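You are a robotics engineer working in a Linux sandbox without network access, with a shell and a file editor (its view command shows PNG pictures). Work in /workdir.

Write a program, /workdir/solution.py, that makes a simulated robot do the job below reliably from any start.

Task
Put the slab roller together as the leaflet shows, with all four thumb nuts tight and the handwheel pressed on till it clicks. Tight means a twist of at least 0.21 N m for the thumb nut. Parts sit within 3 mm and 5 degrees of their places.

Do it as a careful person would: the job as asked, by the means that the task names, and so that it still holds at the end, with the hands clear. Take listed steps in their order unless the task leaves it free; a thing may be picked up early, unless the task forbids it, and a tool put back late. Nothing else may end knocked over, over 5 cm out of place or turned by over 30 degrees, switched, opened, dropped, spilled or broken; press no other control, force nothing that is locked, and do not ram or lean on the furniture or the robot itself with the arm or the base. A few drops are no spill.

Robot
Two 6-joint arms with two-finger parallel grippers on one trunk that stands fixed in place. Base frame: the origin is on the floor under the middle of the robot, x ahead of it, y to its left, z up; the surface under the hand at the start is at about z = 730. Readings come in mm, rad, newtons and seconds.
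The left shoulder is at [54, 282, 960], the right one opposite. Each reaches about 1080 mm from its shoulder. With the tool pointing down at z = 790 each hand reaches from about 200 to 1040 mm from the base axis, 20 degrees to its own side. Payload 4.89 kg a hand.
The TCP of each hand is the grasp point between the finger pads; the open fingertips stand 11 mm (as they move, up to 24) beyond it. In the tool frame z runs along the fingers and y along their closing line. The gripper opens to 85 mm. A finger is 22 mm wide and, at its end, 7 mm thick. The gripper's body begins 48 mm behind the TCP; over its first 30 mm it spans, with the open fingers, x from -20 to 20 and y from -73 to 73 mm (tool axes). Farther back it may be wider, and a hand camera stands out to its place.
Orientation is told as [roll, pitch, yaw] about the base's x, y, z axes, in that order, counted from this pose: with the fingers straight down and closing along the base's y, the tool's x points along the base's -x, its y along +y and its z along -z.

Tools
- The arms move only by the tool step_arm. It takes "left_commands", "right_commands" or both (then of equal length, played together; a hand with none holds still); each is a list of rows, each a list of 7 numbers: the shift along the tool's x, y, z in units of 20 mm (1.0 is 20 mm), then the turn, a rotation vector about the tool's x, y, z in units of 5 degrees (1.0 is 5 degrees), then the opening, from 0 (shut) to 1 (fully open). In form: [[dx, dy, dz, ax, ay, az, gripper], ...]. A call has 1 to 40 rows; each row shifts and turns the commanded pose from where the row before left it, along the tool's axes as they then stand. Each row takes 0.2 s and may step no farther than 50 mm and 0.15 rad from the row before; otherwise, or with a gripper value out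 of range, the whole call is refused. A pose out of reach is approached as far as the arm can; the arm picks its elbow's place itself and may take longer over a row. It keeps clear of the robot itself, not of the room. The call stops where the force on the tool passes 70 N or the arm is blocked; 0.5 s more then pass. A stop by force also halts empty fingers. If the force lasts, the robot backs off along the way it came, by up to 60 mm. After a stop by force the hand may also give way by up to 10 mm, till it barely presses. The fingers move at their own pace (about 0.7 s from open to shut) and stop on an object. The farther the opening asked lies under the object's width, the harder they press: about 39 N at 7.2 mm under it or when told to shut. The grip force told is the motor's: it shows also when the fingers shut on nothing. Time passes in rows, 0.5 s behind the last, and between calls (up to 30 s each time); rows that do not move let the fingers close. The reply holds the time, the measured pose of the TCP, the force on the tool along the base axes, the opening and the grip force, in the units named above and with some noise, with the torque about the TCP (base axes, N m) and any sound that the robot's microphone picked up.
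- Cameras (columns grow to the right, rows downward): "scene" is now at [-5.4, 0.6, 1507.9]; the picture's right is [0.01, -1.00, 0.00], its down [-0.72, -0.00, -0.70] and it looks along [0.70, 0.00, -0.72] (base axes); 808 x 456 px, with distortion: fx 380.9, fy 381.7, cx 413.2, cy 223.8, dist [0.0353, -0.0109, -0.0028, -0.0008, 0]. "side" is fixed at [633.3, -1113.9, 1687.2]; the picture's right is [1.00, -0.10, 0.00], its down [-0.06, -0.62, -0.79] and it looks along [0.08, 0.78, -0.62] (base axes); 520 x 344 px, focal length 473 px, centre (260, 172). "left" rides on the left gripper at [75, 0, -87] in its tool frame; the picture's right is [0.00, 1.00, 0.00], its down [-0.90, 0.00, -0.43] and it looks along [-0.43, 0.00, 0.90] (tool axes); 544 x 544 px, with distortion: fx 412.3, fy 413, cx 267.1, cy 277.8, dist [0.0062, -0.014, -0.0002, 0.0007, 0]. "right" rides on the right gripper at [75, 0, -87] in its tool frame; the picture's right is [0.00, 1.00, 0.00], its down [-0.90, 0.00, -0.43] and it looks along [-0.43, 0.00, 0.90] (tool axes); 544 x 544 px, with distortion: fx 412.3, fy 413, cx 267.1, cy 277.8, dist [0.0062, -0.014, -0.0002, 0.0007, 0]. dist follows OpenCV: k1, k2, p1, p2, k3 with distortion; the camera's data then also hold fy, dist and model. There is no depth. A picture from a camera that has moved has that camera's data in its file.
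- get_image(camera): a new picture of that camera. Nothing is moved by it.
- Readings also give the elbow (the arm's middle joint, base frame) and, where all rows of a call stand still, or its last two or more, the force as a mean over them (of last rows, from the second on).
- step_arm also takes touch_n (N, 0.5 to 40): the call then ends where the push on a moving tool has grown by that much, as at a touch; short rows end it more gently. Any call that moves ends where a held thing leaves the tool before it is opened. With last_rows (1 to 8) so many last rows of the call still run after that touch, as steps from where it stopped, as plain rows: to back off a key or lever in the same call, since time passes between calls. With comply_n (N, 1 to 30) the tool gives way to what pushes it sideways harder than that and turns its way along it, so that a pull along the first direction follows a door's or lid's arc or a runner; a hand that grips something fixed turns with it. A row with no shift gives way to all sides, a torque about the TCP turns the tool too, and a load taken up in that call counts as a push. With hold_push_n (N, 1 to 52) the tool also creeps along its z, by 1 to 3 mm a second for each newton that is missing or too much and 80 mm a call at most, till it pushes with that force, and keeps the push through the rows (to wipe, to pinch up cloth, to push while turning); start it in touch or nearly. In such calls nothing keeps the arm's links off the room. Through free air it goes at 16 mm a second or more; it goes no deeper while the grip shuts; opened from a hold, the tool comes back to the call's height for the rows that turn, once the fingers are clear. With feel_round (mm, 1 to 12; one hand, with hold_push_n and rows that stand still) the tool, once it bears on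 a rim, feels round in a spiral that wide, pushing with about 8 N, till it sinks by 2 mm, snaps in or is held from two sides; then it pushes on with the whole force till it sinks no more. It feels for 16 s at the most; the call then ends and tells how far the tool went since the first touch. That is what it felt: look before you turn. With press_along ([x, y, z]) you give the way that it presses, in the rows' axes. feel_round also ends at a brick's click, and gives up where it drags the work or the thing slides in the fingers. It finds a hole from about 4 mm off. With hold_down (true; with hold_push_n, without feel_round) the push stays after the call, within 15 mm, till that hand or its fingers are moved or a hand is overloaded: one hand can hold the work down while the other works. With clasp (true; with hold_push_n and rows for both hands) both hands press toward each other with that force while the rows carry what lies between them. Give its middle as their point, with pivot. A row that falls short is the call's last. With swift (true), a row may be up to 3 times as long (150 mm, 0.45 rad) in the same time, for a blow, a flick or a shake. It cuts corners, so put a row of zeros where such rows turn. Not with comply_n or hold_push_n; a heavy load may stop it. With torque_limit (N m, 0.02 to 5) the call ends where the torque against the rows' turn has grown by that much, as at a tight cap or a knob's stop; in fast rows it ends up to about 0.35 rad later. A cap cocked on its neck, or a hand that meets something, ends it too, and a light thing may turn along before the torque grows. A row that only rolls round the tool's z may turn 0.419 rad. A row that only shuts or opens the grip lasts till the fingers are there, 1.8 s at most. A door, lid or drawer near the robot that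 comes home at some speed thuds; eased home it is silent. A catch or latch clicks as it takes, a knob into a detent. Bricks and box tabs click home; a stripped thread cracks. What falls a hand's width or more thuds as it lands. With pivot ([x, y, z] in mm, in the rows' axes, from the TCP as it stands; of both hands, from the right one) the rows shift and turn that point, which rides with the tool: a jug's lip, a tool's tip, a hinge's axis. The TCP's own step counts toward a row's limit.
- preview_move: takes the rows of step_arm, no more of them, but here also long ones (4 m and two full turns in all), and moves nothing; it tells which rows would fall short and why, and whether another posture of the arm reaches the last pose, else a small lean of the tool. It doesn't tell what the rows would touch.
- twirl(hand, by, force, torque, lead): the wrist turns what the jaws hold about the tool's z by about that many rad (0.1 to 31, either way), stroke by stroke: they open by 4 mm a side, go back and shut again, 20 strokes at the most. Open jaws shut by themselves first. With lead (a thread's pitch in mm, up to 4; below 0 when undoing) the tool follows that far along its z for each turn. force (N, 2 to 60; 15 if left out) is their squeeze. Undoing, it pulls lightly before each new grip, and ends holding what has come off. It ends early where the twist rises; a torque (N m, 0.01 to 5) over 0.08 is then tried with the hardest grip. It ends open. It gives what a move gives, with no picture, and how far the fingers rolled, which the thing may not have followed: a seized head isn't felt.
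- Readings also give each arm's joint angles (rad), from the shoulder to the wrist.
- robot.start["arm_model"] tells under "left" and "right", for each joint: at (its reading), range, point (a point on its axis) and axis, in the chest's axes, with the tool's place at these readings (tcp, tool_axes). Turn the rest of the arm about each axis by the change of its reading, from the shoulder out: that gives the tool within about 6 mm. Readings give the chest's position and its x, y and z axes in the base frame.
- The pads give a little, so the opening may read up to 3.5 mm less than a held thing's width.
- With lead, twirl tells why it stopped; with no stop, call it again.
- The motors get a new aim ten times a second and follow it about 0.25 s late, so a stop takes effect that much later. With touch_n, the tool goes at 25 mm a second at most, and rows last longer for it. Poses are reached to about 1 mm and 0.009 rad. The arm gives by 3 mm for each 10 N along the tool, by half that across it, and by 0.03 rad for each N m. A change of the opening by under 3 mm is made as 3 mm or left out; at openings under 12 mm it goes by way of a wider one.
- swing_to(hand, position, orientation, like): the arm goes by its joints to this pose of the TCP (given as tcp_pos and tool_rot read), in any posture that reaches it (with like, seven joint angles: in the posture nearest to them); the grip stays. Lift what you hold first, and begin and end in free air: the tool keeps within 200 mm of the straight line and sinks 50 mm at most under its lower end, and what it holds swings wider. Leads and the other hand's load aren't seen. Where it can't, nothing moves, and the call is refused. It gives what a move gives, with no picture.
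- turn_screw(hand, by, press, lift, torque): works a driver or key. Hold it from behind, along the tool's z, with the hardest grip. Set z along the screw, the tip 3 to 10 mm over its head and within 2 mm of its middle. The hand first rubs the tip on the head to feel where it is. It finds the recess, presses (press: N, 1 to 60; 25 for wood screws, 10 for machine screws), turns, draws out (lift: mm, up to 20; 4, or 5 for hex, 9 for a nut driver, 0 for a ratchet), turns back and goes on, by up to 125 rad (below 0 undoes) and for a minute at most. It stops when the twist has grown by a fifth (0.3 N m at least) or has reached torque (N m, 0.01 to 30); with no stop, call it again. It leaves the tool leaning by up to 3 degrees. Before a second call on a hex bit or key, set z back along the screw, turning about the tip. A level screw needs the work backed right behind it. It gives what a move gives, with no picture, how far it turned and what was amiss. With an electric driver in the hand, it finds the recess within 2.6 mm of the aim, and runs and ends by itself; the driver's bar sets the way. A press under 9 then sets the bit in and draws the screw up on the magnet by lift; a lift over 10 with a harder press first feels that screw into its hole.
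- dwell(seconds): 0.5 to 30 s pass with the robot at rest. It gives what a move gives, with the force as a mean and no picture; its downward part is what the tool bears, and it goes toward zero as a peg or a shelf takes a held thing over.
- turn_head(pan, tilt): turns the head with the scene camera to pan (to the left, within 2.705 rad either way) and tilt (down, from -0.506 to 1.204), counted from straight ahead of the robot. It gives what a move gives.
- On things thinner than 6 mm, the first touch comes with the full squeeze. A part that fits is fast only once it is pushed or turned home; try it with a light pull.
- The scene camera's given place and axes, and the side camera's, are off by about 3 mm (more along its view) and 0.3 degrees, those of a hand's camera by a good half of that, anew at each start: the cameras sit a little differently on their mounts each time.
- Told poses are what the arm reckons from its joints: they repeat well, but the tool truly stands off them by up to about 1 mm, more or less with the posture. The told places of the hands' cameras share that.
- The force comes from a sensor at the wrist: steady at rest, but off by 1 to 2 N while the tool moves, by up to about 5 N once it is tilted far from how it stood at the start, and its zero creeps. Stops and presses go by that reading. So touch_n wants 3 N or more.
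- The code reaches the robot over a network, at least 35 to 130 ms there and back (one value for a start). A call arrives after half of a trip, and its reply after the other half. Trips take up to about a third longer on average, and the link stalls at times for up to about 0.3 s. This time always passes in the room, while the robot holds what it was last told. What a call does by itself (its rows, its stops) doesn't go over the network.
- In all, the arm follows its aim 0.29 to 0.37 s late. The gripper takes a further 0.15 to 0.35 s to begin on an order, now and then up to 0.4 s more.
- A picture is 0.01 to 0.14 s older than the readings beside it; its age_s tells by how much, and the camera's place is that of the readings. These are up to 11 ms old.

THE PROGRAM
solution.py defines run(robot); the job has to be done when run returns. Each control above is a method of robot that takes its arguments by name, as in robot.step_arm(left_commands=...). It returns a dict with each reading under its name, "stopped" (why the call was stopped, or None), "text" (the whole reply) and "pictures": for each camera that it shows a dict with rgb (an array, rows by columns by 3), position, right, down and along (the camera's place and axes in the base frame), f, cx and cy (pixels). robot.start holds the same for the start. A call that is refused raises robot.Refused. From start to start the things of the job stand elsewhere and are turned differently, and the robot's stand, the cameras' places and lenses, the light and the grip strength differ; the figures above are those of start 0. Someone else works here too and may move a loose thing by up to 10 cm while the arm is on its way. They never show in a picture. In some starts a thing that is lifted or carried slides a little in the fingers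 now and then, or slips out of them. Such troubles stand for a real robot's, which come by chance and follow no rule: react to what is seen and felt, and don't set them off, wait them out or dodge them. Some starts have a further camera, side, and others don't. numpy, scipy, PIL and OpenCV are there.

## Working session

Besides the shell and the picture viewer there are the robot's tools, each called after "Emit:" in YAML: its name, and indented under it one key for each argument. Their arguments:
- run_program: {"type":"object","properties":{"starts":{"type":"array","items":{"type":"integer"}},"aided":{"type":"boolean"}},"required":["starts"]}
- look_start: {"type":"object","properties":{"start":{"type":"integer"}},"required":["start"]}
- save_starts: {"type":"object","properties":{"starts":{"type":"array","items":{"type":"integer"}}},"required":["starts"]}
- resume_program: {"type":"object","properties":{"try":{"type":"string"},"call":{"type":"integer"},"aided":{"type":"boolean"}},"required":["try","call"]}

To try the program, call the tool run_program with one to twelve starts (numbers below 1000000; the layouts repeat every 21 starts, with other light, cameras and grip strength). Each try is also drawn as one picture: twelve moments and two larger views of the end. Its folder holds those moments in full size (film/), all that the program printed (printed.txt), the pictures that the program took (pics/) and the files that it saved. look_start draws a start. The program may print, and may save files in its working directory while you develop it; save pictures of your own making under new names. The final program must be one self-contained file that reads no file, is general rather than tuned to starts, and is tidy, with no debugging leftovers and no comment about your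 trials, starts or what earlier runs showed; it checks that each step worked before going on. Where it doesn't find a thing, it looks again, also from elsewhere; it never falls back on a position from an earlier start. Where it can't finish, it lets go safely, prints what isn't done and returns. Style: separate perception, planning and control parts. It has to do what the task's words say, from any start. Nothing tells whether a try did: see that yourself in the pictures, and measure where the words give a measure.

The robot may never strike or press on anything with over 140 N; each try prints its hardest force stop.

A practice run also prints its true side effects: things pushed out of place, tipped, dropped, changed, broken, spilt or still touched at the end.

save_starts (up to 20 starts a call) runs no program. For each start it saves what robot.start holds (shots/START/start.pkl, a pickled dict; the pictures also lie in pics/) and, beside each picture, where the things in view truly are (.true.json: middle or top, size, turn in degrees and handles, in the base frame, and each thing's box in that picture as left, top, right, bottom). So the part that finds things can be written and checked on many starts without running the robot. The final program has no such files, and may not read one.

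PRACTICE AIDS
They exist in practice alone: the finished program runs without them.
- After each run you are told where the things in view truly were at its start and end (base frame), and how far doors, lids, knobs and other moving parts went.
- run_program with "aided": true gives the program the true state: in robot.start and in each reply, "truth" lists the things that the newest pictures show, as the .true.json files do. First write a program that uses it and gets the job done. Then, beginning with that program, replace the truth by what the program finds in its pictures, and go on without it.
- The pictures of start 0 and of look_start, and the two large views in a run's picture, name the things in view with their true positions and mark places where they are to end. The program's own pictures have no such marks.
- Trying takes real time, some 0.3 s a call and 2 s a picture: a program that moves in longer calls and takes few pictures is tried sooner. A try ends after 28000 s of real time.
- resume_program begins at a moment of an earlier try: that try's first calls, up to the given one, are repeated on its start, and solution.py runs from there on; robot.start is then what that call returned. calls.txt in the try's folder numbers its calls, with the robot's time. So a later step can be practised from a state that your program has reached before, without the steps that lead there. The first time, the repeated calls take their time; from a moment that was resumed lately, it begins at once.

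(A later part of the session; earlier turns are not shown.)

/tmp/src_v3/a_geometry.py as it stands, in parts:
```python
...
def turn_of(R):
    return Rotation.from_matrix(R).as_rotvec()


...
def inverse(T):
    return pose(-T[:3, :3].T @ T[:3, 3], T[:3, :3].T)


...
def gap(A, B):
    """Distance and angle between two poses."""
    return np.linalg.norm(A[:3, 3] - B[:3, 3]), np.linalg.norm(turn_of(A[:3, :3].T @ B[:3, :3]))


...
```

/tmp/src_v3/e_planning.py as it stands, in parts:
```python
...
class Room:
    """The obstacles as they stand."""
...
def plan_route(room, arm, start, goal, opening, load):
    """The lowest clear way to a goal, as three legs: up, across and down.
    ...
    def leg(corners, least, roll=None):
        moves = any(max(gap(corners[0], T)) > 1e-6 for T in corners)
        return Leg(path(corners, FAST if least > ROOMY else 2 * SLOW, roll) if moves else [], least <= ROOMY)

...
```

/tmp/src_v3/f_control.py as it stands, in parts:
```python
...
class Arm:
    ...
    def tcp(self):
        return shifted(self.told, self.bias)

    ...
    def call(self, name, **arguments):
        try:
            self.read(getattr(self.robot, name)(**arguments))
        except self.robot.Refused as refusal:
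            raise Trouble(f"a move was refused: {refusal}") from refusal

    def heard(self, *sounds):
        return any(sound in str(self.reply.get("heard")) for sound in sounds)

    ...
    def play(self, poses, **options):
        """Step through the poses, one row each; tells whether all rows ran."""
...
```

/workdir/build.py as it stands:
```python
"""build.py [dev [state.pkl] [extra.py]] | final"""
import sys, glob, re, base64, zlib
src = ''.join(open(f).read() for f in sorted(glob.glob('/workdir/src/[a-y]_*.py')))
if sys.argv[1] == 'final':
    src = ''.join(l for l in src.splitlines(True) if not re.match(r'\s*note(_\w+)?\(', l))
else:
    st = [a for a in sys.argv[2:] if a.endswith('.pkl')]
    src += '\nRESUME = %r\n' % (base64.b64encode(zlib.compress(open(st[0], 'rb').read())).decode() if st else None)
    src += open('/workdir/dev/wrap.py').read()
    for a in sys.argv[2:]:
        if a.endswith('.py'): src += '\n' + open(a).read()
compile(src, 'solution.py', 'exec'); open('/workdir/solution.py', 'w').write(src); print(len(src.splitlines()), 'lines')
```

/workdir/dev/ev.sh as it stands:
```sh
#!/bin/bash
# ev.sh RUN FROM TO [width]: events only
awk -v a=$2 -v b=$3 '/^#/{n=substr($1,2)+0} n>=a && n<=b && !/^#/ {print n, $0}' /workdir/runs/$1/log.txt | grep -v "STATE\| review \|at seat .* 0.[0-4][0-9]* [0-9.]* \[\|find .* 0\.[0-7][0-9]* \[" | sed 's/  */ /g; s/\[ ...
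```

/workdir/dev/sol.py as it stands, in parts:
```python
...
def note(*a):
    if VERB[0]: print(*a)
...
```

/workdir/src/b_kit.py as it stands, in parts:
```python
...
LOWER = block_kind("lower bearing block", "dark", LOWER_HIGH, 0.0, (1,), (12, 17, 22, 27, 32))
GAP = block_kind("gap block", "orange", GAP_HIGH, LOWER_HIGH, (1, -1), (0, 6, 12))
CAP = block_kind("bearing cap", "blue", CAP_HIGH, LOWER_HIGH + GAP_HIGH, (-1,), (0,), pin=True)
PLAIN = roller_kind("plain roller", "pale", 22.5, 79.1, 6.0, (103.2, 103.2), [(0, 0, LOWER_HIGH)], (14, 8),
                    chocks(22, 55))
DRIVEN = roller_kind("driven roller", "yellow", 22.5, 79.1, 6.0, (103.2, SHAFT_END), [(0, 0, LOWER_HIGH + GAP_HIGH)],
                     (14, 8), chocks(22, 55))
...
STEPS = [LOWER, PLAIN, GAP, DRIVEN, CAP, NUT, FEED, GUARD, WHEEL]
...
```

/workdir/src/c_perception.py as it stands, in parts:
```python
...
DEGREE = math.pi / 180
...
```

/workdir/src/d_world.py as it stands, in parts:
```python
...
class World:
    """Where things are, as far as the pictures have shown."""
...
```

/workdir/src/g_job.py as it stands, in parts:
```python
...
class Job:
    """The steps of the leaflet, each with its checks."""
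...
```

Emit:
run_program:
  starts: [20,23,24,25,26,27]

```text
start 20: the program ran to its end; ended at 1475 s after 443 calls; force stops 0; side effects: none; picture: runs/014_start20/film.png
truly, at the start (base frame, mm): lower bearing block middle [498.0, 173.0, 758.0], turned -90.0 degrees; lower bearing block middle [633.0, 173.0, 758.0], turned -90.0 degrees; gap block middle [484.0, 218.0, 767.0], turned -102.0 degrees; gap block middle [601.0, 242.0, 767.0], turned 104.0 degrees; bearing cap middle [417.0, 20.0, 767.0], turned 154.0 degrees; bearing cap middle [722.0, 374.0, 767.0], turned -172.0 degrees; plain roller middle [459.0, -247.0, 764.0], turned 180.0 degrees; driven roller middle [534.0, -268.0, 764.0], turned 180.0 degrees; feed roller middle [464.0, 387.0, 755.0], turned 180.0 degrees; feed roller middle [526.0, 387.0, 755.0], turned 180.0 degrees; feed roller middle [588.0, 387.0, 755.0], turned 180.0 degrees; feed roller middle [650.0, 387.0, 755.0], turned 180.0 degrees; guard bar middle [600.0, -255.0, 748.0], turned -90.0 degrees; thumb nut middle [809.0, 4.0, 738.0], turned -177.0 degrees; thumb nut middle [718.0, -266.0, 750.0], turned -6.0 degrees; thumb nut middle [778.0, -78.0, 738.0], turned 143.0 degrees
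truly, at the end (base frame, mm): lower bearing block middle [608.0, 106.0, 772.0], turned -90.0 degrees; lower bearing block middle [608.0, -79.0, 772.0], turned 90.0 degrees; gap block middle [608.0, -79.0, 813.0], turned -90.0 degrees; gap block middle [607.0, 106.0, 813.0], turned 90.0 degrees; bearing cap middle [607.0, -79.0, 864.0], turned 90.0 degrees; bearing cap middle [608.0, 105.0, 864.0], turned -90.0 degrees; plain roller middle [608.0, 13.0, 787.0], turned -180.0 degrees; driven roller middle [608.0, -7.0, 838.0], turned -180.0 degrees; feed roller middle [552.0, 13.0, 796.0], turned 0.0 degrees; feed roller middle [664.0, 14.0, 796.0], turned 180.0 degrees; feed roller middle [508.0, 13.0, 796.0], turned 180.0 degrees; feed roller middle [708.0, 13.0, 796.0], turned 180.0 degrees; guard bar middle [608.0, 14.0, 885.0], turned -90.0 degrees; thumb nut middle [572.0, -79.0, 887.0], turned 143.0 degrees; thumb nut middle [644.0, -79.0, 887.0], turned -82.0 degrees; thumb nut middle [644.0, 105.0, 887.0], turned 107.0 degrees
Trying again: the lower bearing block cannot be taken that way
Done: the slab roller is together.

start 23: the program ran to its end; ended at 1388 s after 446 calls; force stops 0; side effects: none; picture: runs/014_start23/film.png
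truly, at the start (base frame, mm): lower bearing block middle [487.0, -47.0, 758.0], turned -159.0 degrees; lower bearing block middle [666.0, 54.0, 758.0], turned -90.0 degrees; gap block middle [520.0, 115.0, 767.0], turned 85.0 degrees; gap block middle [683.0, 126.0, 767.0], turned -90.0 degrees; bearing cap middle [548.0, 179.0, 767.0], turned -90.0 degrees; bearing cap middle [683.0, 179.0, 767.0], turned -90.0 degrees; plain roller middle [509.0, -347.0, 764.0], turned 180.0 degrees; driven roller middle [584.0, -367.0, 764.0], turned 180.0 degrees; feed roller middle [514.0, 287.0, 755.0], turned 180.0 degrees; feed roller middle [576.0, 287.0, 755.0], turned 180.0 degrees; feed roller middle [638.0, 287.0, 755.0], turned 180.0 degrees; feed roller middle [700.0, 287.0, 755.0], turned 180.0 degrees; guard bar middle [650.0, -355.0, 748.0], turned -90.0 degrees; thumb nut middle [708.0, -265.0, 750.0], turned 90.0 degrees; thumb nut middle [825.0, -320.0, 740.0], turned -76.0 degrees; thumb nut middle [834.0, -95.0, 738.0], turned 109.0 degrees
truly, at the end (base frame, mm): lower bearing block middle [658.0, -178.0, 772.0], turned -90.0 degrees; lower bearing block middle [658.0, 5.0, 772.0], turned -90.0 degrees; gap block middle [658.0, -179.0, 813.0], turned -90.0 degrees; gap block middle [658.0, 6.0, 813.0], turned -90.0 degrees; bearing cap middle [658.0, -179.0, 864.0], turned -90.0 degrees; bearing cap middle [658.0, 5.0, 864.0], turned -90.0 degrees; plain roller middle [659.0, -86.0, 787.0], turned 180.0 degrees; driven roller middle [658.0, -107.0, 838.0], turned -180.0 degrees; feed roller middle [602.0, -86.0, 796.0], turned 0.0 degrees; feed roller middle [714.0, -86.0, 796.0], turned 180.0 degrees; feed roller middle [559.0, -88.0, 796.0],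 turned 180.0 degrees; feed roller middle [758.0, -87.0, 796.0], turned 0.0 degrees; guard bar middle [658.0, -87.0, 885.0], turned -90.0 degrees; thumb nut middle [622.0, -179.0, 887.0], turned 83.0 degrees; thumb nut middle [694.0, 5.0, 887.0], turned -96.0 degrees; thumb nut middle [694.0, -179.0, 887.0], turned 67.0 degrees
Done: the slab roller is together.

start 24: the program ran to its end; ended at 1398 s after 419 calls; force stops 0; side effects: none; picture: runs/014_start24/film.png
truly, at the start (base frame, mm): lower bearing block middle [486.0, -29.0, 758.0], turned 2.0 degrees; lower bearing block middle [683.0, 123.0, 758.0], turned -90.0 degrees; gap block middle [548.0, 176.0, 767.0], turned -90.0 degrees; gap block middle [683.0, 176.0, 767.0], turned -90.0 degrees; bearing cap middle [548.0, 229.0, 767.0], turned -90.0 degrees; bearing cap middle [683.0, 229.0, 767.0], turned -90.0 degrees; plain roller middle [509.0, -297.0, 764.0], turned 180.0 degrees; driven roller middle [584.0, -317.0, 764.0], turned 180.0 degrees; feed roller middle [514.0, 337.0, 755.0], turned 180.0 degrees; feed roller middle [576.0, 337.0, 755.0], turned 180.0 degrees; feed roller middle [638.0, 337.0, 755.0], turned 180.0 degrees; feed roller middle [700.0, 337.0, 755.0], turned 180.0 degrees; guard bar middle [650.0, -305.0, 748.0], turned -90.0 degrees; thumb nut middle [844.0, -181.0, 738.0], turned 48.0 degrees; thumb nut middle [803.0, -335.0, 750.0], turned 119.0 degrees; thumb nut middle [773.0, -249.0, 750.0], turned 166.0 degrees
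truly, at the end (base frame, mm): lower bearing block middle [658.0, -129.0, 772.0], turned 90.0 degrees; lower bearing block middle [659.0, 55.0, 772.0], turned 90.0 degrees; gap block middle [659.0, -129.0, 813.0], turned -90.0 degrees; gap block middle [659.0, 55.0, 813.0], turned -90.0 degrees; bearing cap middle [658.0, -129.0, 864.0], turned -90.0 degrees; bearing cap middle [659.0, 55.0, 864.0], turned -90.0 degrees; plain roller middle [659.0, -37.0, 787.0], turned 180.0 degrees; driven roller middle [658.0, -57.0, 838.0], turned 0.0 degrees; feed roller middle [603.0, -37.0, 796.0], turned 0.0 degrees; feed roller middle [713.0, -38.0, 796.0], turned 180.0 degrees; feed roller middle [558.0, -37.0, 796.0], turned 180.0 degrees; feed roller middle [757.0, -37.0, 796.0], turned 180.0 degrees; guard bar middle [658.0, -37.0, 885.0], turned -90.0 degrees; thumb nut middle [694.0, 55.0, 887.0], turned 37.0 degrees; thumb nut middle [622.0, 55.0, 887.0], turned 66.0 degrees; thumb nut middle [694.0, -129.0, 887.0], turned 125.0 degrees
Done: the slab roller is together.

start 25: the program ran to its end; ended at 1363 s after 413 calls; force stops 0; side effects: none; picture: runs/014_start25/film.png
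truly, at the start (base frame, mm): lower bearing block middle [472.0, -35.0, 758.0], turned -153.0 degrees; lower bearing block middle [683.0, 23.0, 758.0], turned -90.0 degrees; gap block middle [548.0, 76.0, 767.0], turned -90.0 degrees; gap block middle [683.0, 76.0, 767.0], turned -90.0 degrees; bearing cap middle [548.0, 129.0, 767.0], turned -90.0 degrees; bearing cap middle [683.0, 129.0, 767.0], turned -90.0 degrees; plain roller middle [509.0, -397.0, 764.0], turned -180.0 degrees; driven roller middle [584.0, -417.0, 764.0], turned -180.0 degrees; feed roller middle [514.0, 237.0, 755.0], turned -180.0 degrees; feed roller middle [576.0, 237.0, 755.0], turned -180.0 degrees; feed roller middle [638.0, 237.0, 755.0], turned -180.0 degrees; feed roller middle [700.0, 237.0, 755.0], turned -180.0 degrees; guard bar middle [650.0, -405.0, 748.0], turned -90.0 degrees; thumb nut middle [846.0, -291.0, 738.0], turned 97.0 degrees; thumb nut middle [704.0, -409.0, 750.0], turned 86.0 degrees; thumb nut middle [716.0, -354.0, 750.0], turned 87.0 degrees
truly, at the end (base frame, mm): lower bearing block middle [658.0, -229.0, 772.0], turned 90.0 degrees; lower bearing block middle [658.0, -44.0, 772.0], turned 89.0 degrees; gap block middle [658.0, -229.0, 813.0], turned -90.0 degrees; gap block middle [659.0, -44.0, 813.0], turned -90.0 degrees; bearing cap middle [659.0, -229.0, 864.0], turned -90.0 degrees; bearing cap middle [658.0, -44.0, 864.0], turned -90.0 degrees; plain roller middle [659.0, -138.0, 787.0], turned 180.0 degrees; driven roller middle [659.0, -156.0, 838.0], turned -180.0 degrees; feed roller middle [603.0, -136.0, 796.0], turned 0.0 degrees; feed roller middle [715.0, -135.0, 796.0], turned -180.0 degrees; feed roller middle [559.0, -135.0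, 796.0], turned -180.0 degrees; feed roller middle [759.0, -136.0, 796.0], turned 0.0 degrees; guard bar middle [659.0, -136.0, 885.0], turned -90.0 degrees; thumb nut middle [694.0, -44.0, 887.0], turned 82.0 degrees; thumb nut middle [622.0, -228.0, 887.0], turned 98.0 degrees; thumb nut middle [694.0, -228.0, 887.0], turned 33.0 degrees
Done: the slab roller is together.

start 26: the program ran to its end; ended at 1492 s after 464 calls; force stops 0; side effects: none; picture: runs/014_start26/film.png
truly, at the start (base frame, mm): lower bearing block middle [598.0, 73.0, 758.0], turned -90.0 degrees; lower bearing block middle [733.0, 73.0, 758.0], turned -90.0 degrees; gap block middle [598.0, 126.0, 767.0], turned -90.0 degrees; gap block middle [733.0, 126.0, 767.0], turned -90.0 degrees; bearing cap middle [598.0, 179.0, 767.0], turned -90.0 degrees; bearing cap middle [733.0, 179.0, 767.0], turned -90.0 degrees; plain roller middle [559.0, -347.0, 764.0], turned 180.0 degrees; driven roller middle [634.0, -367.0, 764.0], turned 180.0 degrees; feed roller middle [564.0, 287.0, 755.0], turned 180.0 degrees; feed roller middle [626.0, 287.0, 755.0], turned 180.0 degrees; feed roller middle [688.0, 287.0, 755.0], turned 180.0 degrees; feed roller middle [750.0, 287.0, 755.0], turned 180.0 degrees; guard bar middle [700.0, -355.0, 748.0], turned -90.0 degrees; thumb nut middle [884.0, -188.0, 738.0], turned -42.0 degrees; thumb nut middle [743.0, -390.0, 750.0], turned 161.0 degrees; thumb nut middle [885.0, -5.0, 738.0], turned -98.0 degrees
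truly, at the end (base frame, mm): lower bearing block middle [708.0, -179.0, 772.0], turned -90.0 degrees; lower bearing block middle [707.0, 5.0, 772.0], turned 90.0 degrees; gap block middle [708.0, -179.0, 813.0], turned -90.0 degrees; gap block middle [708.0, 6.0, 813.0], turned -90.0 degrees; bearing cap middle [707.0, -179.0, 864.0], turned -90.0 degrees; bearing cap middle [708.0, 5.0, 864.0], turned -90.0 degrees; plain roller middle [708.0, -87.0, 787.0], turned -180.0 degrees; driven roller middle [708.0, -107.0, 838.0], turned 0.0 degrees; feed roller middle [652.0, -87.0, 796.0], turned 0.0 degrees; feed roller middle [764.0, -87.0, 796.0], turned 180.0 degrees; feed roller middle [609.0, -87.0, 796.0], turned 180.0 degrees; feed roller middle [808.0, -88.0, 796.0], turned 180.0 degrees; guard bar middle [708.0, -87.0, 885.0], turned -90.0 degrees; thumb nut middle [744.0, 5.0, 887.0], turned -102.0 degrees; thumb nut middle [744.0, -179.0, 887.0], turned -152.0 degrees; thumb nut middle [672.0, 5.0, 887.0], turned -52.0 degrees
Trying again: the lower bearing block has left the fingers
Trying again: the fingers missed the thumb nut
Done: the slab roller is together.

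start 27: the program ran to its end; ended at 1435 s after 437 calls; force stops 0; side effects: none; picture: runs/014_start27/film.png
truly, at the start (base frame, mm): lower bearing block middle [648.0, 73.0, 758.0], turned -90.0 degrees; lower bearing block middle [783.0, 73.0, 758.0], turned -90.0 degrees; gap block middle [648.0, 126.0, 767.0], turned -90.0 degrees; gap block middle [783.0, 126.0, 767.0], turned -90.0 degrees; bearing cap middle [648.0, 179.0, 767.0], turned -90.0 degrees; bearing cap middle [783.0, 179.0, 767.0], turned -90.0 degrees; plain roller middle [609.0, -347.0, 764.0], turned -180.0 degrees; driven roller middle [684.0, -367.0, 764.0], turned -180.0 degrees; feed roller middle [614.0, 287.0, 755.0], turned -180.0 degrees; feed roller middle [676.0, 287.0, 755.0], turned -180.0 degrees; feed roller middle [738.0, 287.0, 755.0], turned -180.0 degrees; feed roller middle [800.0, 287.0, 755.0], turned -180.0 degrees; guard bar middle [750.0, -355.0, 748.0], turned -90.0 degrees; thumb nut middle [934.0, -77.0, 738.0], turned -11.0 degrees; thumb nut middle [941.0, -375.0, 738.0], turned 119.0 degrees; thumb nut middle [966.0, -195.0, 738.0], turned 161.0 degrees
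truly, at the end (base frame, mm): lower bearing block middle [758.0, -178.0, 772.0], turned 90.0 degrees; lower bearing block middle [758.0, 6.0, 772.0], turned 90.0 degrees; gap block middle [758.0, -178.0, 813.0], turned -90.0 degrees; gap block middle [758.0, 6.0, 813.0], turned -90.0 degrees; bearing cap middle [758.0, -179.0, 864.0], turned 90.0 degrees; bearing cap middle [758.0, 6.0, 864.0], turned -90.0 degrees; plain roller middle [759.0, -86.0, 787.0], turned 180.0 degrees; driven roller middle [758.0, -106.0, 838.0], turned -180.0 degrees; feed roller middle [703.0, -86.0, 796.0], turned 0.0 degrees; feed roller middle [814.0, -86.0, 796.0], turned 0.0 degrees; feed roller middle [658.0, -87.0, 796.0], turned -180.0 degrees; feed roller middle [858.0, -87.0, 796.0], turned 0.0 degrees; guard bar middle [758.0, -86.0, 885.0], turned -90.0 degrees; thumb nut middle [794.0, 6.0, 887.0], turned -47.0 degrees; thumb nut middle [794.0, -178.0, 887.0], turned 100.0 degrees; thumb nut middle [722.0, 6.0, 887.0], turned 167.0 degrees
Done: the slab roller is together.
```

```bash
cd /workdir; ls runs/014_start20 | grep -v "look\|state" ; for r in runs/014_*; do echo $r $(tail -1 $r/log.txt) tight $(grep -c "torque asked" $r/log.txt) snap $(grep -c "heard.*snap" $r/log.txt) $(grep -o "heard: .*" $r/log.txt | sort | uniq -c | tr '\n' ' '); done; grep "twirl" runs/014_start20/log.txt | cut -c1-420 | tail -4
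```

```text
calls.txt
film
film.png
log.txt
pics
printed.txt
solution.py
runs/014_start20 calls 443 real 3265 cpu 196 tight 4 snap 1 1 heard: snap
runs/014_start23 calls 446 real 3104 cpu 96 tight 4 snap 1 1 heard: snap
runs/014_start24 calls 419 real 3089 cpu 99 tight 4 snap 1 1 heard: snap
runs/014_start25 calls 413 real 3102 cpu 104 tight 4 snap 1 1 heard: snap
runs/014_start26 calls 464 real 3301 cpu 130 tight 4 snap 1 1 heard: snap
runs/014_start27 calls 437 real 3249 cpu 127 tight 4 snap 1 1 heard: snap
#284 1046.2 r [572.2 105.2 909. ] e[0. 0. 0.] r[0. 0. 0.] F[0.4 0.6 0.7] o39.3/39 {'twirl': 4.608} the twist at the wrist rose to the torque asked for
#308 1144.6 r [643.6 105.1 915.3] e[0. 0. 0.] r[0. 0. 0.] F[0.3 1.  0.9] o41.6/42 {'twirl': 17.802} 
#311 1210.9 r [643.4 104.8 910.5] e[0. 0. 0.] r[0. 0. 0.] F[0.4 0.3 0.9] o41.6/42 {'twirl': 15.708} 
#314 1250.5 r [643.7 105.2 909.2] e[0. 0. 0.] r[0. 0. 0.] F[0.1 0.3 0.5] o41.2/41 {'twirl': 5.061} the twist at the wrist rose to the torque asked for
```

View /workdir/runs/014_start20/film.png

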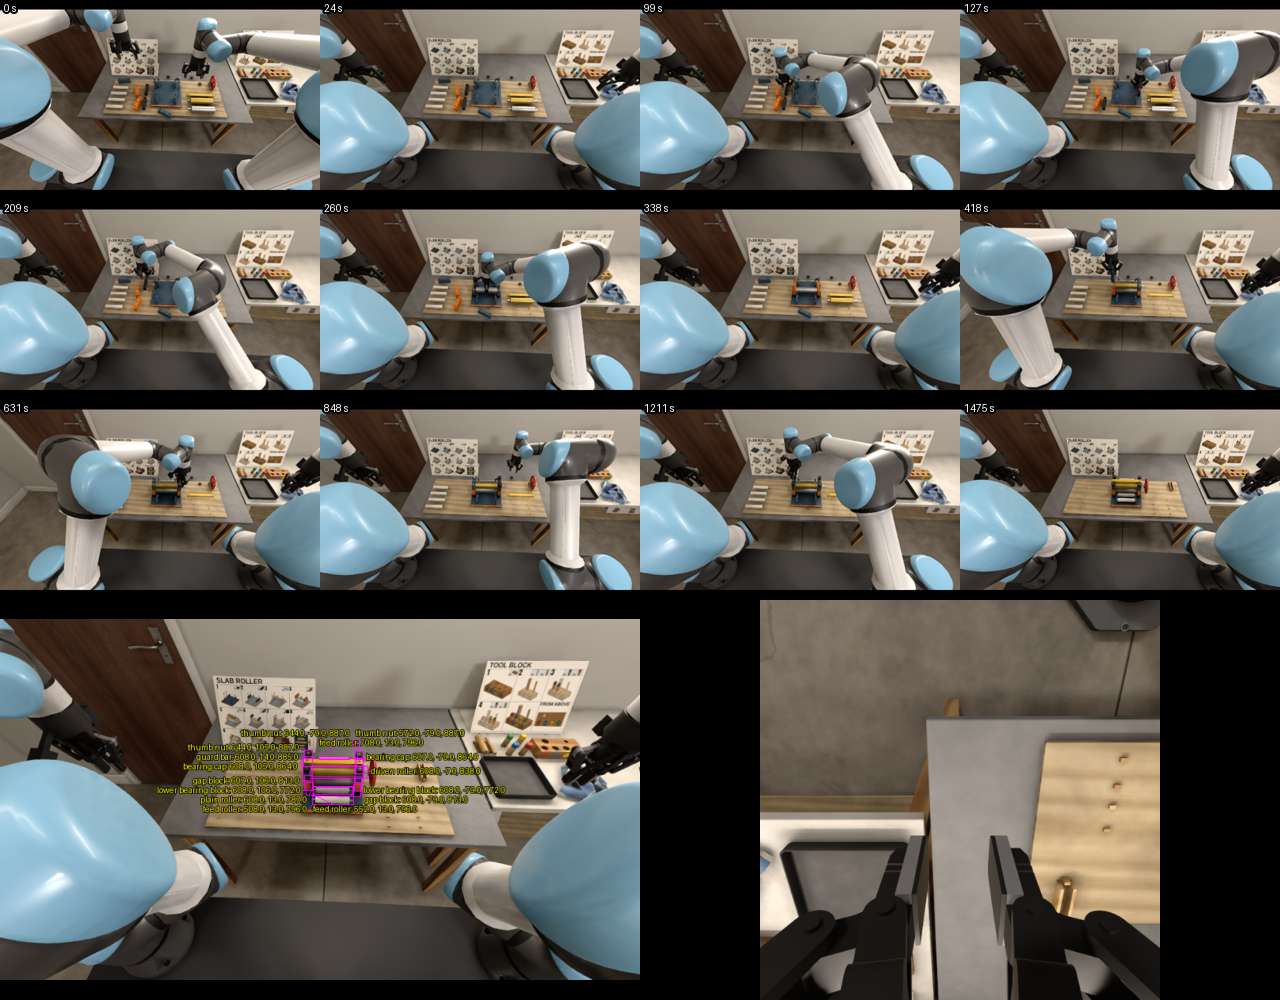

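```bash
cd /workdir; grep -n TROUBLE runs/014_*/log.txt | cut -c1-150; dev/ev.sh 014_start20 0 75 150; n=$(grep -n "missed" runs/014_start26/log.txt | cut -d: -f1); sed -n "$((n-22)),$((n+45))p" runs/014_start26/log.txt | sed 's/  */ /g; s/\[ /[/g' | cut -c1-170
```

```text
runs/014_start20/log.txt:96:    TROUBLE the lower bearing block cannot be taken that way
runs/014_start26/log.txt:49:    TROUBLE the lower bearing block has left the fingers
runs/014_start26/log.txt:355:    TROUBLE the fingers missed the thumb nut
9 calibrated 793 [0. 1. 0.] [-0.25 0.64 0.85 0.02 -0.03 -0.02]
16 calibrated 542 [-1. -1. 3.] [-0.43 -1.19 2.64 -0.05 -0.14 0.11]
16 leaflet 1.75 [array([517.], dtype=float32), array([594.], dtype=float32), array([681.], dtype=float32), array([172.], dtype=float32), array([615.],
16 find gap block 0.81 1.53 [-124.61 205.08 11.02]
16 find gap block 0.92 1.53 [-7.47 229.4 10.57]
16 find bearing cap 0.84 1.55 [113.47 361.51 4.84]
16 find bearing cap 0.73 1.54 [-191.21 7.08 6.2 ]
16 find handwheel 0.79 1.2 [86.22 -365.72 40.58]
16 find handwheel 0.61 1.2 [86.2 -365.66 40.59]
16 find driven roller 0.79 1.4 [-73.55 -259.64 7.86]
16 find guard bar 0.92 1.37 [-8.23 -267.9 -8.47]
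16 find plain roller 0.67 1.33 [-148.5 -259.73 7.27]
16 find feed roller 0.93 1.39 [-82.67 374.32 -1.26]
16 find feed roller 0.93 1.44 [41.56 374.34 -1.66]
16 find feed roller 0.93 1.38 [-20.52 374.1 -1.68]
16 find feed roller 0.92 1.42 [-144.66 373.68 -0.48]
16 find lower 0.78 1.55 [24.54 160.42 1.42]
16 find lower 0.69 1.54 [-110.48 160.16 1.5 ]
16 find nut 0.59 1.51 [198.5 -219.58 -17.94]
16 find nut 0.63 1.47 [169.92 -90.82 -18.53]
16 find nut 0.49 1.54 [200.91 -8.77 -18.79]
16 find nut 0.66 1.57 [109.88 -278.66 -6.12]
20 base 0.73 [-0.05 -1.89 1.11 0. 0. 0.06]
24 base 0.75 [0.06 -0.09 1.12 0. 0. 0. ]
24 survey [607.05 12.71 755.41] []
24 PLAN lower seat right c6.2 g0.5 w22.0 take 1.1 l0 o14 put 3.8 l0 s22 from [631. 173. 757.]
27 close look lower 1.54 [1.21 -0.5 0.37 0.02 -0.12 0.01]
37 in hand lower 0.76 [-0.26 0.03 0.92 -0.06 0.04 0.2 ]
37 base 0.87 [0.37 2. -0.12 -0. -0. -0.07]
40 left 22.5 aside [0.76 0.7 22.53]
43 base 0.85 [-0.1 0.36 -0. -0. 0. -0.03]
43 at seat lower 0.0 0.85 0.9 [1.12 0.36 -1.62 1.24 -0.16 0.82]
43 PLAN lower seat right c6.6 g0.8 w22.0 take 3.3 l0 o6 put 1.9 l0 s22 from [496. 173. 757.]
46 close look lower 1.48 [1.58 0.02 -0.5 -0.01 -0.07 0.1 ]
46 TROUBLE the lower cannot be taken that way
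46 PLAN lower REST right c5.3 g2.4 w22.0 take 0.5 l0 o14 put 1.6 l0 s0 from [498. 173. 756.]
49 close look lower 1.55 [-0.19 -0.14 -0.34 0.05 -0.09 -0.11]
59 PLAN lower seat right c3.1 g0.0 w22.0 take 0.0 l0 o14 put 2.3 l0 s27 from [688. 191. 758.]
62 close look lower 1.5 [-0.73 0.04 -0.71 0. 0.02 -0.08]
70 in hand lower 0.74 [-0.13 0.03 0.72 0.19 0.13 0.2 ]
70 base 0.68 [0.67 -0.57 0.08 -0. -0. 0.06]
74 left 27.4 aside [-0.21 -0.04 27.39]
#201 446.8 r [673.3 -178.8 912.4] e[0.7 0.1 -0.3] r[-0.4 -0.3 0.1] F[0.1 -0.3 0.2] o38.7/40 
#202 447.7 r [672.4 -178.7 912.4] e[0.1 0.2 -0.4] r[0. -0.1 0. ] F[0.1 -0.4 0.5] o38.7/40 
#203 512.6 r [672.6 -178.1 910.6] e[0. 0. 0.] r[0. 0. 0.] F[0.1 0. 0.5] o38.7/39 {'twirl': 15.708} 
#204 513.6 r [672.6 -178.1 910.6] e[0. 0. 0.] r[0. 0. 0.] F[-0.3 -0.1 0.4] o38.7/40 
#205 514.5 r [672.2 -178.9 908.9] e[-0.4 -0. -0.6] r[0.2 -0. 0.1] F[0. -0.3 0.3] o38.7/40 
#206 551.6 r [671.9 -178.5 909.2] e[0. 0. 0.] r[0. 0. 0.] F[0. -0.1 0.3] o38.7/39 {'twirl': 4.014} the twist at the wrist rose to the torque asked for
#207 552.6 r [671.9 -178.6 909.2] e[0. -0.1 0. ] r[-0.1 -0. -0. ] F[-0.2 0. 0.3] o38.7/40 
#208 554.3 r [671.9 -178.5 976.8] e[0.1 0.4 -0.4] r[-0. -0. -0.] F[-0.1 0. -0.6] o38.7/40 
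#209 look right bias [-0.07 0.02 -0.44]
 base 0.94 [-0.35 -0.14 -0.1 -0. -0. 0. ]
 at seat thumb nut 0.0 0.9 0.89 [-0.42 -0.01 0.63 -0.35 0.07 -0. ]
STATE 209
PLAN thumb nut seat right c1.1 g0.0 w27.5 take 0.2 l0 o14 put 0.0 l0 s0 from [885. -188. 737.] real 1304 cpu 66
#210 559.2 r [885. -187.9 827.4] e[0.6 0.2 0.1] r[-0. -0. 0.3] F[-0.1 -0.7 0.6] o38.7/40 
#211 look right bias [-0.18 0.34 -0.56]
 close look thumb nut 1.59 [-0.63 0.3 0.65 0.02 0.03 0. ]
#212 560.4 r [883.7 -187.2 794.9] e[-0.2 0.6 0.1] r[-0.1 -0.1 0.3] F[-0.2 -0.5 0.1] o38.7/40 
#213 561.4 r [883.6 -187.2 794.9] e[-0.3 0.6 0.1] r[-0.1 -0.1 0.3] F[-0.4 -0.1 0.4] o38.7/40 
#214 563.8 r [884. -188.5 759.6] e[-0.2 -0.2 -0.2] r[-0. -0.1 0.2] F[-0.4 -0.3 0.6] o38.7/40 {'touch_n': 6} 
#215 565.3 r [883.9 -188.5 759.6] e[-0.2 -0.2 -0.1] r[-0. -0.1 -0.4] F[-0.3 -0.4 0.6] o0.0/0 
#216 566.9 r [883.9 -188.5 759.6] e[-0.1 -0.1 -0.1] r[-0. -0.1 -0.3] F[-0.3 -0.2 0.7] o41.1/42 
#217 568.2 r [883.7 -188.4 799.5] e[-0.1 -0. -0.2] r[-0. -0. -0.2] F[-0.5 -0.5 0.2] o41.1/42 
 TROUBLE the fingers missed the thumb nut
#218 570.0 r [804.3 -188.3 987.2] e[0.3 -0.5 -0.2] r[0. -0. 0.2] F[-0.1 -0.6 -0.2] o41.1/42 
#219 571.8 r [804.4 -188.2 987.5] e[0.3 -0.2 0.2] r[-0. 0.1 0.1] F[-0.3 -0.2 -0.2] o85.2/85 
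#220 look right bias [0.12 0.04 -0.21]
#221 574.5 r [857. -263.8 988. ] e[0.4 -0.8 0.6] r[0.1 0.2 0.1] F[-0.4 -0.1 0. ] o85.2/85 
#222 look right bias [0.08 -0.21 -0.28]
 base 0.87 [-0.03 -0.36 0.53 -0. -0. -0.07]
 review thumb nut 1.58 1.2
 review thumb nut 0.26 4.7
 find thumb nut 0.72 1.56 [245.49 -45.17 -17.67]
PLAN thumb nut seat right c1.5 g0.5 w27.5 take 0.2 l0 o14 put 0.0 l0 s0 from [743. -390. 749.] real 1325 cpu 70
#223 581.3 r [744.1 -390. 843.9] e[0.5 0.1 0.8] r[0.2 -0.1 0.1] F[0. 0. 0.4] o85.2/85 
#224 582.8 r [744.2 -390. 843.8] e[0.4 0.1 0.5] r[0.2 -0.1 -0. ] F[0. 0. 0.3] o42.0/42 
#225 look right bias [0.07 0.5 -0.36]
 close look thumb nut 1.6 [-0.24 0.35 0.45 -0. -0.01 0. ]
#226 584.2 r [743.2 -389.9 810.8] e[-0.1 -0.1 0.3] r[-0.2 0.1 0. ] F[0. 0. 0.6] o42.0/42 
#227 585.2 r [743.2 -389.9 810.6] e[-0.1 -0.1 0.1] r[-0.1 0.1 0. ] F[-0.2 -0.1 0.6] o42.0/42 
#228 587.5 r [742.9 -389.9 775.2] e[-0.5 -0.2 -0.2] r[-0.1 0.1 0. ] F[-0.6 -0.4 0.3] o42.0/42 {'touch_n': 6} 
#229 589.8 r [742.9 -389.9 775.3] e[-0.3 -0.1 -0.1] r[-0. 0. 0.] F[-0.6 -0.4 0.9] o26.7/0 
#230 591.3 r [743. -389.9 800.1] e[-0.1 -0.1 -0.2] r[-0. 0. 0.] F[-0.5 -0.3 -0.4] o26.7/0 
#231 595.0 r [744.6 -179.8 949.8] e[0.7 -0.2 -0.5] r[0.2 0.2 -0.2] F[-0.4 -0.9 0.1] o26.7/0 
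#232 596.2 r [744.6 -179.7 940.2] e[0.7 -0.1 0.3] r[0.1 0.1 -0.3] F[-0.5 -0.5 0.2] o26.7/0 {'touch_n': 9} 
#233 look right bias [-0.01 -0.1 -0.38]
 in hand thumb nut 0.92 [0.11 0.02 0.25 0.09 -0.54 0. ]
 base 0.76 [0.11 0.11 0.42 -0. -0. 0.05]
#234 597.4 r [744.3 -179.2 931.7] e[-0.1 0.1 0.5] r[-0. -0.2 -0.1] F[-0.7 -0.4 0.6] o26.7/0 
#235 598.7 r [743.7 -179.3 919.7] e[-0.7 -0.1 1.6] r[0.1 -0.1 -0. ] F[-2.8 -0.3 4.6] o26.4/0 {'touch_n': 6, 'comply_n': 3} 
 left 7.8 aside [-0.72 -0.04 7.77]
#236 600.9 r [743.7 -179.3 919.8] e[0. 0. 0.1] r[0. 0. 0.] F[-0.4 -0.2 0.9] o35.7/36 
#237 602.6 r [744.7 -179.3 985.9] e[0.7 -0.3 -1.8] r[0. 0. 0.] F[-0.5 -0.2 -0.4] o35.7/36 
#238 look right bias [0.11 0.02 -0.3 ]
 base 0.83 [0.13 -0.15 0.46 -0. -0. -0.01]
 at seat thumb nut 8.0 0.94 0.89 [-0.54 0.2 8.18 -0.12 0.36 -0. ]
STATE 238
#239 603.9 r [745.2 -179.2 983.1] e[0.8 0.3 -1.4] r[-0.3 0.3 0.1] F[-0.5 -0.3 0.4] o35.7/36 
#240 605.1 r [745.2 -179.2 983. ] e[0.6 0.2 -1.1] r[0.2 0.2 0.1] F[-0.2 0.2 0.2] o40.5/40 
#241 606.0 r [744.5 -180. 950.9] e[0.1 -0.5 -0.6] r[0.1 0.2 0.1] F[-0.5 -0.4 0.4] o40.5/40 
#242 607.0 r [744.6 -178.9 951.2] e[0.2 0.6 -0.3] r[0.1 0.2 0.1] F[-1.1 -0.8 0.3] o40.5/40 
#243 609.1 r [744.5 -179.6 916.3] e[0.2 0.3 -0.4] r[0.1 0.2 0.1] F[-0.4 -0.1 0.5] o40.5/40 {'touch_n': 6} 
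#244 678.2 r [744.1 -179. 913.2] e[0. 0. 0.] r[0. 0. 0.] F[-0.3 -0.4 0.5] o39.9/40 {'twirl': 19.024} 
#245 679.2 r [744.2 -179.2 912.5] e[-0.2 0.3 -0.2] r[0.1 -0.1 -0. ] F[-0.4 -0.4 0.5] o39.9/40 
#246 743.5 r [743.9 -179.1 909.6] e[0. 0. 0.] r[0. 0. 0.] F[-0.5 -0.2 0.8] o38.7/39 {'twirl': 15.708} 
#247 744.5 r [743.8 -179.1 909.5] e[-0.1 0. -0.1] r[0. 0. 0.] F[-0.5 -0.3 0.7] o38.7/40 
#248 745.5 r [744.4 -179.4 909.3] e[-0. 0.1 -0.3] r[0.1 -0.4 -0. ] F[-0.3 -0.2 0.4] o38.7/40 
#249 781.1 r [743.9 -179.3 908.7] e[0. 0. 0.] r[0. 0. 0.] F[-0.6 -0.6 0.7] o39.3/39 {'twirl': 3.491} the twist at the wrist rose to the torque asked for
#250 782.0 r [743.9 -179.3 908.6] e[0. 0. -0.1] r[0. 0. 0.] F[-0.6 -0.7 0.5] o39.3/40 
```

```bash
cd /workdir; grep -H "TROUBLE" runs/01[234]*/log.txt | sed 's/(stopped.*//; s/log.txt: *TROUBLE//' | sort | uniq -c | cut -c1-120; grep -H "in hand" runs/01[34]*/log.txt | awk -F'[][]' '{split($2,a," "); if (a[1]^2+a[3]^2>6 || a[5]^2>9) print}' | cut -c1-140 | head -30
```

```text
      3 runs/012_start0/ no hand can take the thumb nut
      2 runs/012_start0/ the fingers missed the thumb nut
      1 runs/012_start0/ the thumb nut cannot be taken that way
     13 runs/012_start0/ the thumb nut is not where it was
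      1 runs/012_start11/ a move was refused: row 1 steps farther than a row can; nothing moved
      9 runs/012_start11/ no hand can take the thumb nut
      6 runs/012_start11/ the thumb nut cannot be taken that way
      1 runs/012_start11/ the thumb nut is not where it was
      1 runs/012_start12/ a move was stopped 
      1 runs/012_start12/ the lower bearing block has left the fingers
      1 runs/012_start14/ a move was stopped 
      1 runs/012_start14/ the lower bearing block cannot be taken that way
      4 runs/012_start14/ the lower bearing block does not go in
      1 runs/012_start14/ the lower bearing block is not where it was
     12 runs/012_start14/ the thumb nut is not where it was
     14 runs/013_start31/ no hand can take the thumb nut
      1 runs/013_start31/ the bearing cap has left the fingers
      1 runs/013_start31/ the lower bearing block cannot be taken that way
      1 runs/013_start31/ the lower bearing block has left the fingers
      2 runs/013_start32/ a move was stopped 
      1 runs/013_start32/ the lower bearing block cannot be taken that way
      2 runs/013_start32/ the lower bearing block has left the fingers
      1 runs/013_start32/ the plain roller is not where it was
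      1 runs/013_start32/ the thumb nut cannot be taken that way
      6 runs/013_start33/ no hand can take the thumb nut
      6 runs/013_start33/ the fingers missed the thumb nut
      2 runs/013_start33/ the thumb nut cannot be taken that way
      7 runs/013_start36/ the handwheel does not click
      6 runs/013_start36/ the handwheel is not in its seat
      1 runs/014_start20/ the lower bearing block cannot be taken that way
      1 runs/014_start26/ the fingers missed the thumb nut
      1 runs/014_start26/ the lower bearing block has left the fingers
runs/013_start21/log.txt:    in hand gap block 0.91 [-0.08 -0.11  4.37 -0.18 -0.88 -0.29]
runs/013_start21/log.txt:    in hand again 0.92 [-0.12 -0.09  4.43 -0.25 -0.91 -0.31]
runs/013_start21/log.txt:    in hand bearing cap 0.81 [ 0.09  0.02  3.59 -0.17  0.1  -0.24]
runs/013_start21/log.txt:    in hand again 0.82 [ 0.06  0.08  3.64 -0.32  0.07 -0.25]
runs/013_start31/log.txt:    in hand gap block 0.91 [-0.05 -0.03  2.6  -0.14 -0.28  0.21]
runs/013_start31/log.txt:    in hand again 0.91 [-0.06 -0.    2.63 -0.2  -0.28  0.21]
runs/013_start35/log.txt:    in hand lower bearing block 0.76 [-0.48  0.04  2.9   0.03 -0.8   0.12]
runs/013_start35/log.txt:    in hand again 0.76 [-0.51  0.04  2.95  0.03 -0.8   0.12]
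runs/013_start35/log.txt:    in hand bearing cap 0.52 [-2.47  0.18  1.96  0.04 -6.68 -0.12]
runs/013_start35/log.txt:    in hand again 0.83 [-0.15  0.01  5.72  0.1   0.14  0.14]
runs/013_start35/log.txt:    in hand thumb nut 0.9 [ 0.06  0.07 -2.69  0.1  -0.24  0.  ]
runs/013_start35/log.txt:    in hand again 0.88 [ 0.21  0.07 -2.88  0.15 -0.09  0.  ]
runs/013_start36/log.txt:    in hand feed roller 0.72 [-0.01 -0.16  0.77  0.01 -3.26 -0.24]
runs/013_start36/log.txt:    in hand again 0.74 [ 0.01 -0.15  0.66  0.01 -3.21 -0.22]
runs/014_start26/log.txt:    in hand thumb nut 0.98 [-0.22  0.01 -3.07 -0.03 -0.55 -0.  ]
runs/014_start26/log.txt:    in hand again 0.98 [-0.08  0.01 -3.27 -0.06 -0.45 -0.  ]
```

```bash
cd /workdir; cat dev/x_fast.py dev/x_nut.py; ls runs/012_start12/state* | head; dev/ev.sh 012_start12 20 75 140
```

```text
# dev only: skip most of the twirling
def _tighten(self, nut):
    grip = upright_grip(NUT)
    arm, tool = self.get_ready(nut, np.array(NUT.alike(nut.T)) @ grip.G, grip.width + 13)
    nut.fast = True
Job.tighten = _tighten
def _rows(arm, rows, **o):
    arm.read(arm.robot.step_arm(**{f"{arm.side}_commands": rows}, **o)); arm.aim = arm.tcp; note_call(arm, arm.aim, o); note('q6', arm.joints[-1])
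_K = [0]
def screw_on(self, arm, goal):
    _K[0] += 1
    arm.push(-Z * 20, touch_n=5)
    note("to go", (arm.tcp - goal)[:3, 3], arm.joints)
    R = 0.415 / (5 * DEGREE); g0 = 25.5 / 85; g1 = 37 / 85
    def roll(by, g):
        n = math.ceil(abs(by) / 0.415); return [[0, 0, 0, 0, 0, by / n / (5 * DEGREE), g]] * n
    total = 0; target = 34 if _K[0] == 1 else 44
    q = arm.kinematics.roll(arm.tcp); note('roll', q)
    first = 2.9 - q
    _rows(arm, roll(first, 0), torque_limit=0.15); total += first
    while total < target and not arm.stopped:
        by = min(5.8, target - total)
        _rows(arm, [[0, 0, 0, 0, 0, 0, g1]] + roll(-by, g1) + [[0, 0, (by / 6.28 * 1.25) / 20, 0, 0, 0, g1], [0, 0, 0, 0, 0, 0, g0]])
        _rows(arm, roll(by, g0), torque_limit=0.15); total += by
        note('total', total, arm.reply[f'{arm.side}_gripper_force'], (arm.tcp - goal)[:3, 3])
    arm.grip = 37; arm.jaws(37); _rows(arm, roll(-arm.kinematics.roll(arm.tcp), g1))
    for tq in ((0.3,) if _K[0] == 1 else (0.3, 0.45, 0.7, 1.0, 1.5)):
        arm.command("twirl", by=12.0, force=20, torque=tq, lead=1.25); note(arm.reply['text'].split('head pan')[-1], (arm.tcp - goal)[:3, 3])
    if _K[0] == 1:
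        arm.jaws(0)
        for i in range(8):
            _rows(arm, [[0, 0, 0, 0, 0, -0.3, 0]] + [[0, 0, 0, 0, 0, 0, 0]] * 2)
        for i in range(12):
            _rows(arm, [[0, 0, 0, 0, 0, 0.3, 0]] + [[0, 0, 0, 0, 0, 0, 0]] * 2)
Job.screw_on = screw_on
_mount = Job.mount
def mount(self, plan):
    if plan.part.kind is not WHEEL: return _mount(self, plan)
    arm, part, kind, world = plan.arm, plan.part, plan.part.kind, self.world
    way, short = way_in(world, kind), plan.put.short
    self.travel(arm, shifted(plan.put.tool, -way * (kind.entry + 12 - short)))
    view = arm.look(); self.sight_held(arm, view)
    seat = self.sight_base(arm, view) @ plan.seat
    goal = kind.nearest(seat, arm.tcp @ arm.held) @ inverse(arm.held)
    arm.settle(shifted(goal, -way * (kind.entry + 3)))
    for i in range(3):
        arm.push(way * ((goal - arm.tcp)[:3, 3] @ way), touch_n=8); note((arm.tcp - goal)[:3, 3])
    for i in range(12):
        arm.push(way * 1.0); note((arm.tcp - goal)[:3, 3])
        if arm.heard('click') or np.linalg.norm(arm.force) > 45: break
    self.sight_base(arm, arm.look())
    arm.push(-way * 3); arm.push(-way * 2); arm.push(-way * 2); arm.push(way * 2)
    self.let_go(arm, plan.put.opening); self.sight_base(arm, arm.look())
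Job.mount = mount
def assemble(self):
    self.fit(NUT, NUT.seats[0]); self.fit(WHEEL, WHEEL.seats[0]); self.fit(NUT, NUT.seats[1])
Job.assemble = assemble
runs/012_start12/state0016.pkl
runs/012_start12/state0049.pkl
runs/012_start12/state0064.pkl
runs/012_start12/state0101.pkl
runs/012_start12/state0116.pkl
runs/012_start12/state0131.pkl
runs/012_start12/state0146.pkl
runs/012_start12/state0161.pkl
runs/012_start12/state0176.pkl
runs/012_start12/state0191.pkl
20 close look lower 1.4 [0.32 -0.3 0.12 -0.06 0.03 0.04]
26 TROUBLE the lower has left the fingers
31 base 0.89 [-0.04 0.06 -0.01 -0. -0. -0.42]
31 find plain roller 0.45 0.83 [173.51 -24.81 -2.77]
31 find lower 0.82 1.53 [87.81 186.73 1.73]
31 PLAN lower seat left c4.4 g1.1 w22.0 take 0.4 l15 o14 put 2.2 l15 s22 from [711. 263. 759.]
34 close look lower 1.48 [0.05 -0.1 -0.68 -0. 0.14 0.08]
42 in hand lower 0.81 [0.1 0.03 -0.21 -0.25 -0.04 0.09]
42 base 0.93 [0.19 0.1 0.39 -0. -0. 0.1 ]
46 left 23.4 aside [0.11 -0.93 23.37]
49 base 0.87 [-0.47 -0.24 0.21 0. -0. -0.08]
49 at seat lower 0.0 0.77 0.8 [0.85 0.47 -1.63 0.52 -0.5 0.07]
49 PLAN lower REST left c16.1 g0.0 w22.0 take 1.8 l30 o14 put 13.3 l60 s0 from [896. 201. 759.]
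52 close look lower 1.46 [-0.71 0.04 0.35 0.17 -0.15 -0.05]
54 close look lower 1.42 [-0.6 0.11 0.24 -0.14 -0.21 0.03]
64 PLAN lower REST left c10.1 g1.6 w22.0 take 1.2 l30 o14 put 6.5 l60 s0 from [823. 205. 793.]
67 close look lower 1.44 [-0.2 -0.37 0.64 -0.31 -0.04 1.56]
69 close look lower 1.44 [0.22 -0.32 0.35 -0.37 -0.02 0.3 ]
```

```bash
cd /workdir; cat > dev/x_drop.py <<'EOF'
# dev only: let parts fall on the way, to practise the recovery
import random as _random
DROP_KINDS, DROP_CHANCE, LAST_KIND, MOST_DROPS = (LOWER, PLAIN, GAP, DRIVEN, CAP), 0.45, CAP, 4
_RNG = [None]; _DROPPED = []
_follow = Job.follow_route
def _rng(job):
    if _RNG[0] is None: _RNG[0] = _random.Random(int(abs(job.world.site[0, 3] * 7 + job.world.site[1, 3]) * 1000) + _N[0])
    return _RNG[0]
def follow_route(self, arm, goal):
    part = arm.part
    if part is not None and part.kind in DROP_KINDS and part not in _DROPPED and len(_DROPPED) < MOST_DROPS and gap(arm.aim, goal)[0] > 60:
        rng = _rng(self)
        if rng.random() < DROP_CHANCE:
            _DROPPED.append(part)
            poses = [T for leg in plan_route(Room(self.world, part), arm, arm.aim, goal, arm.opening, (part.kind.shape, arm.held)) for T in leg.poses]
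            k = rng.randrange(1, len(poses)); ahead = poses[:k + 2]
            steps = [inverse(A) @ B for A, B in zip([arm.aim] + ahead, ahead)]
            rows = [[*(s[:3, 3] / 20).tolist(), *(turn_of(s[:3, :3]) / (5 * DEGREE)).tolist(), 0.0 if i < k - 1 else (arm.opening + 9) / 85] for i, s in enumerate(steps)][:40]
            arm.call("step_arm", **{f"{arm.side}_commands": rows}); arm.aim = arm.tcp
            note("DROP", part.kind.name, k, len(poses), arm.tcp[:3, 3] - self.world.base[:3, 3]); print("DROP", part.kind.name, (arm.tcp[:3, 3] - self.world.base[:3, 3]).round())
            arm.grip = 0.0; arm.play([arm.aim]); arm.play([arm.aim])
    return _follow(self, arm, goal)
Job.follow_route = follow_route
_open = World.open_steps
World.open_steps = lambda w: [(k, s) for k, s in _open(w) if STEPS.index(k) <= STEPS.index(LAST_KIND)]
def _tighten(self, nut): nut.fast = True
Job.tighten = _tighten
EOF
python build.py dev dev/x_drop.py
```

```text
2232 lines
```

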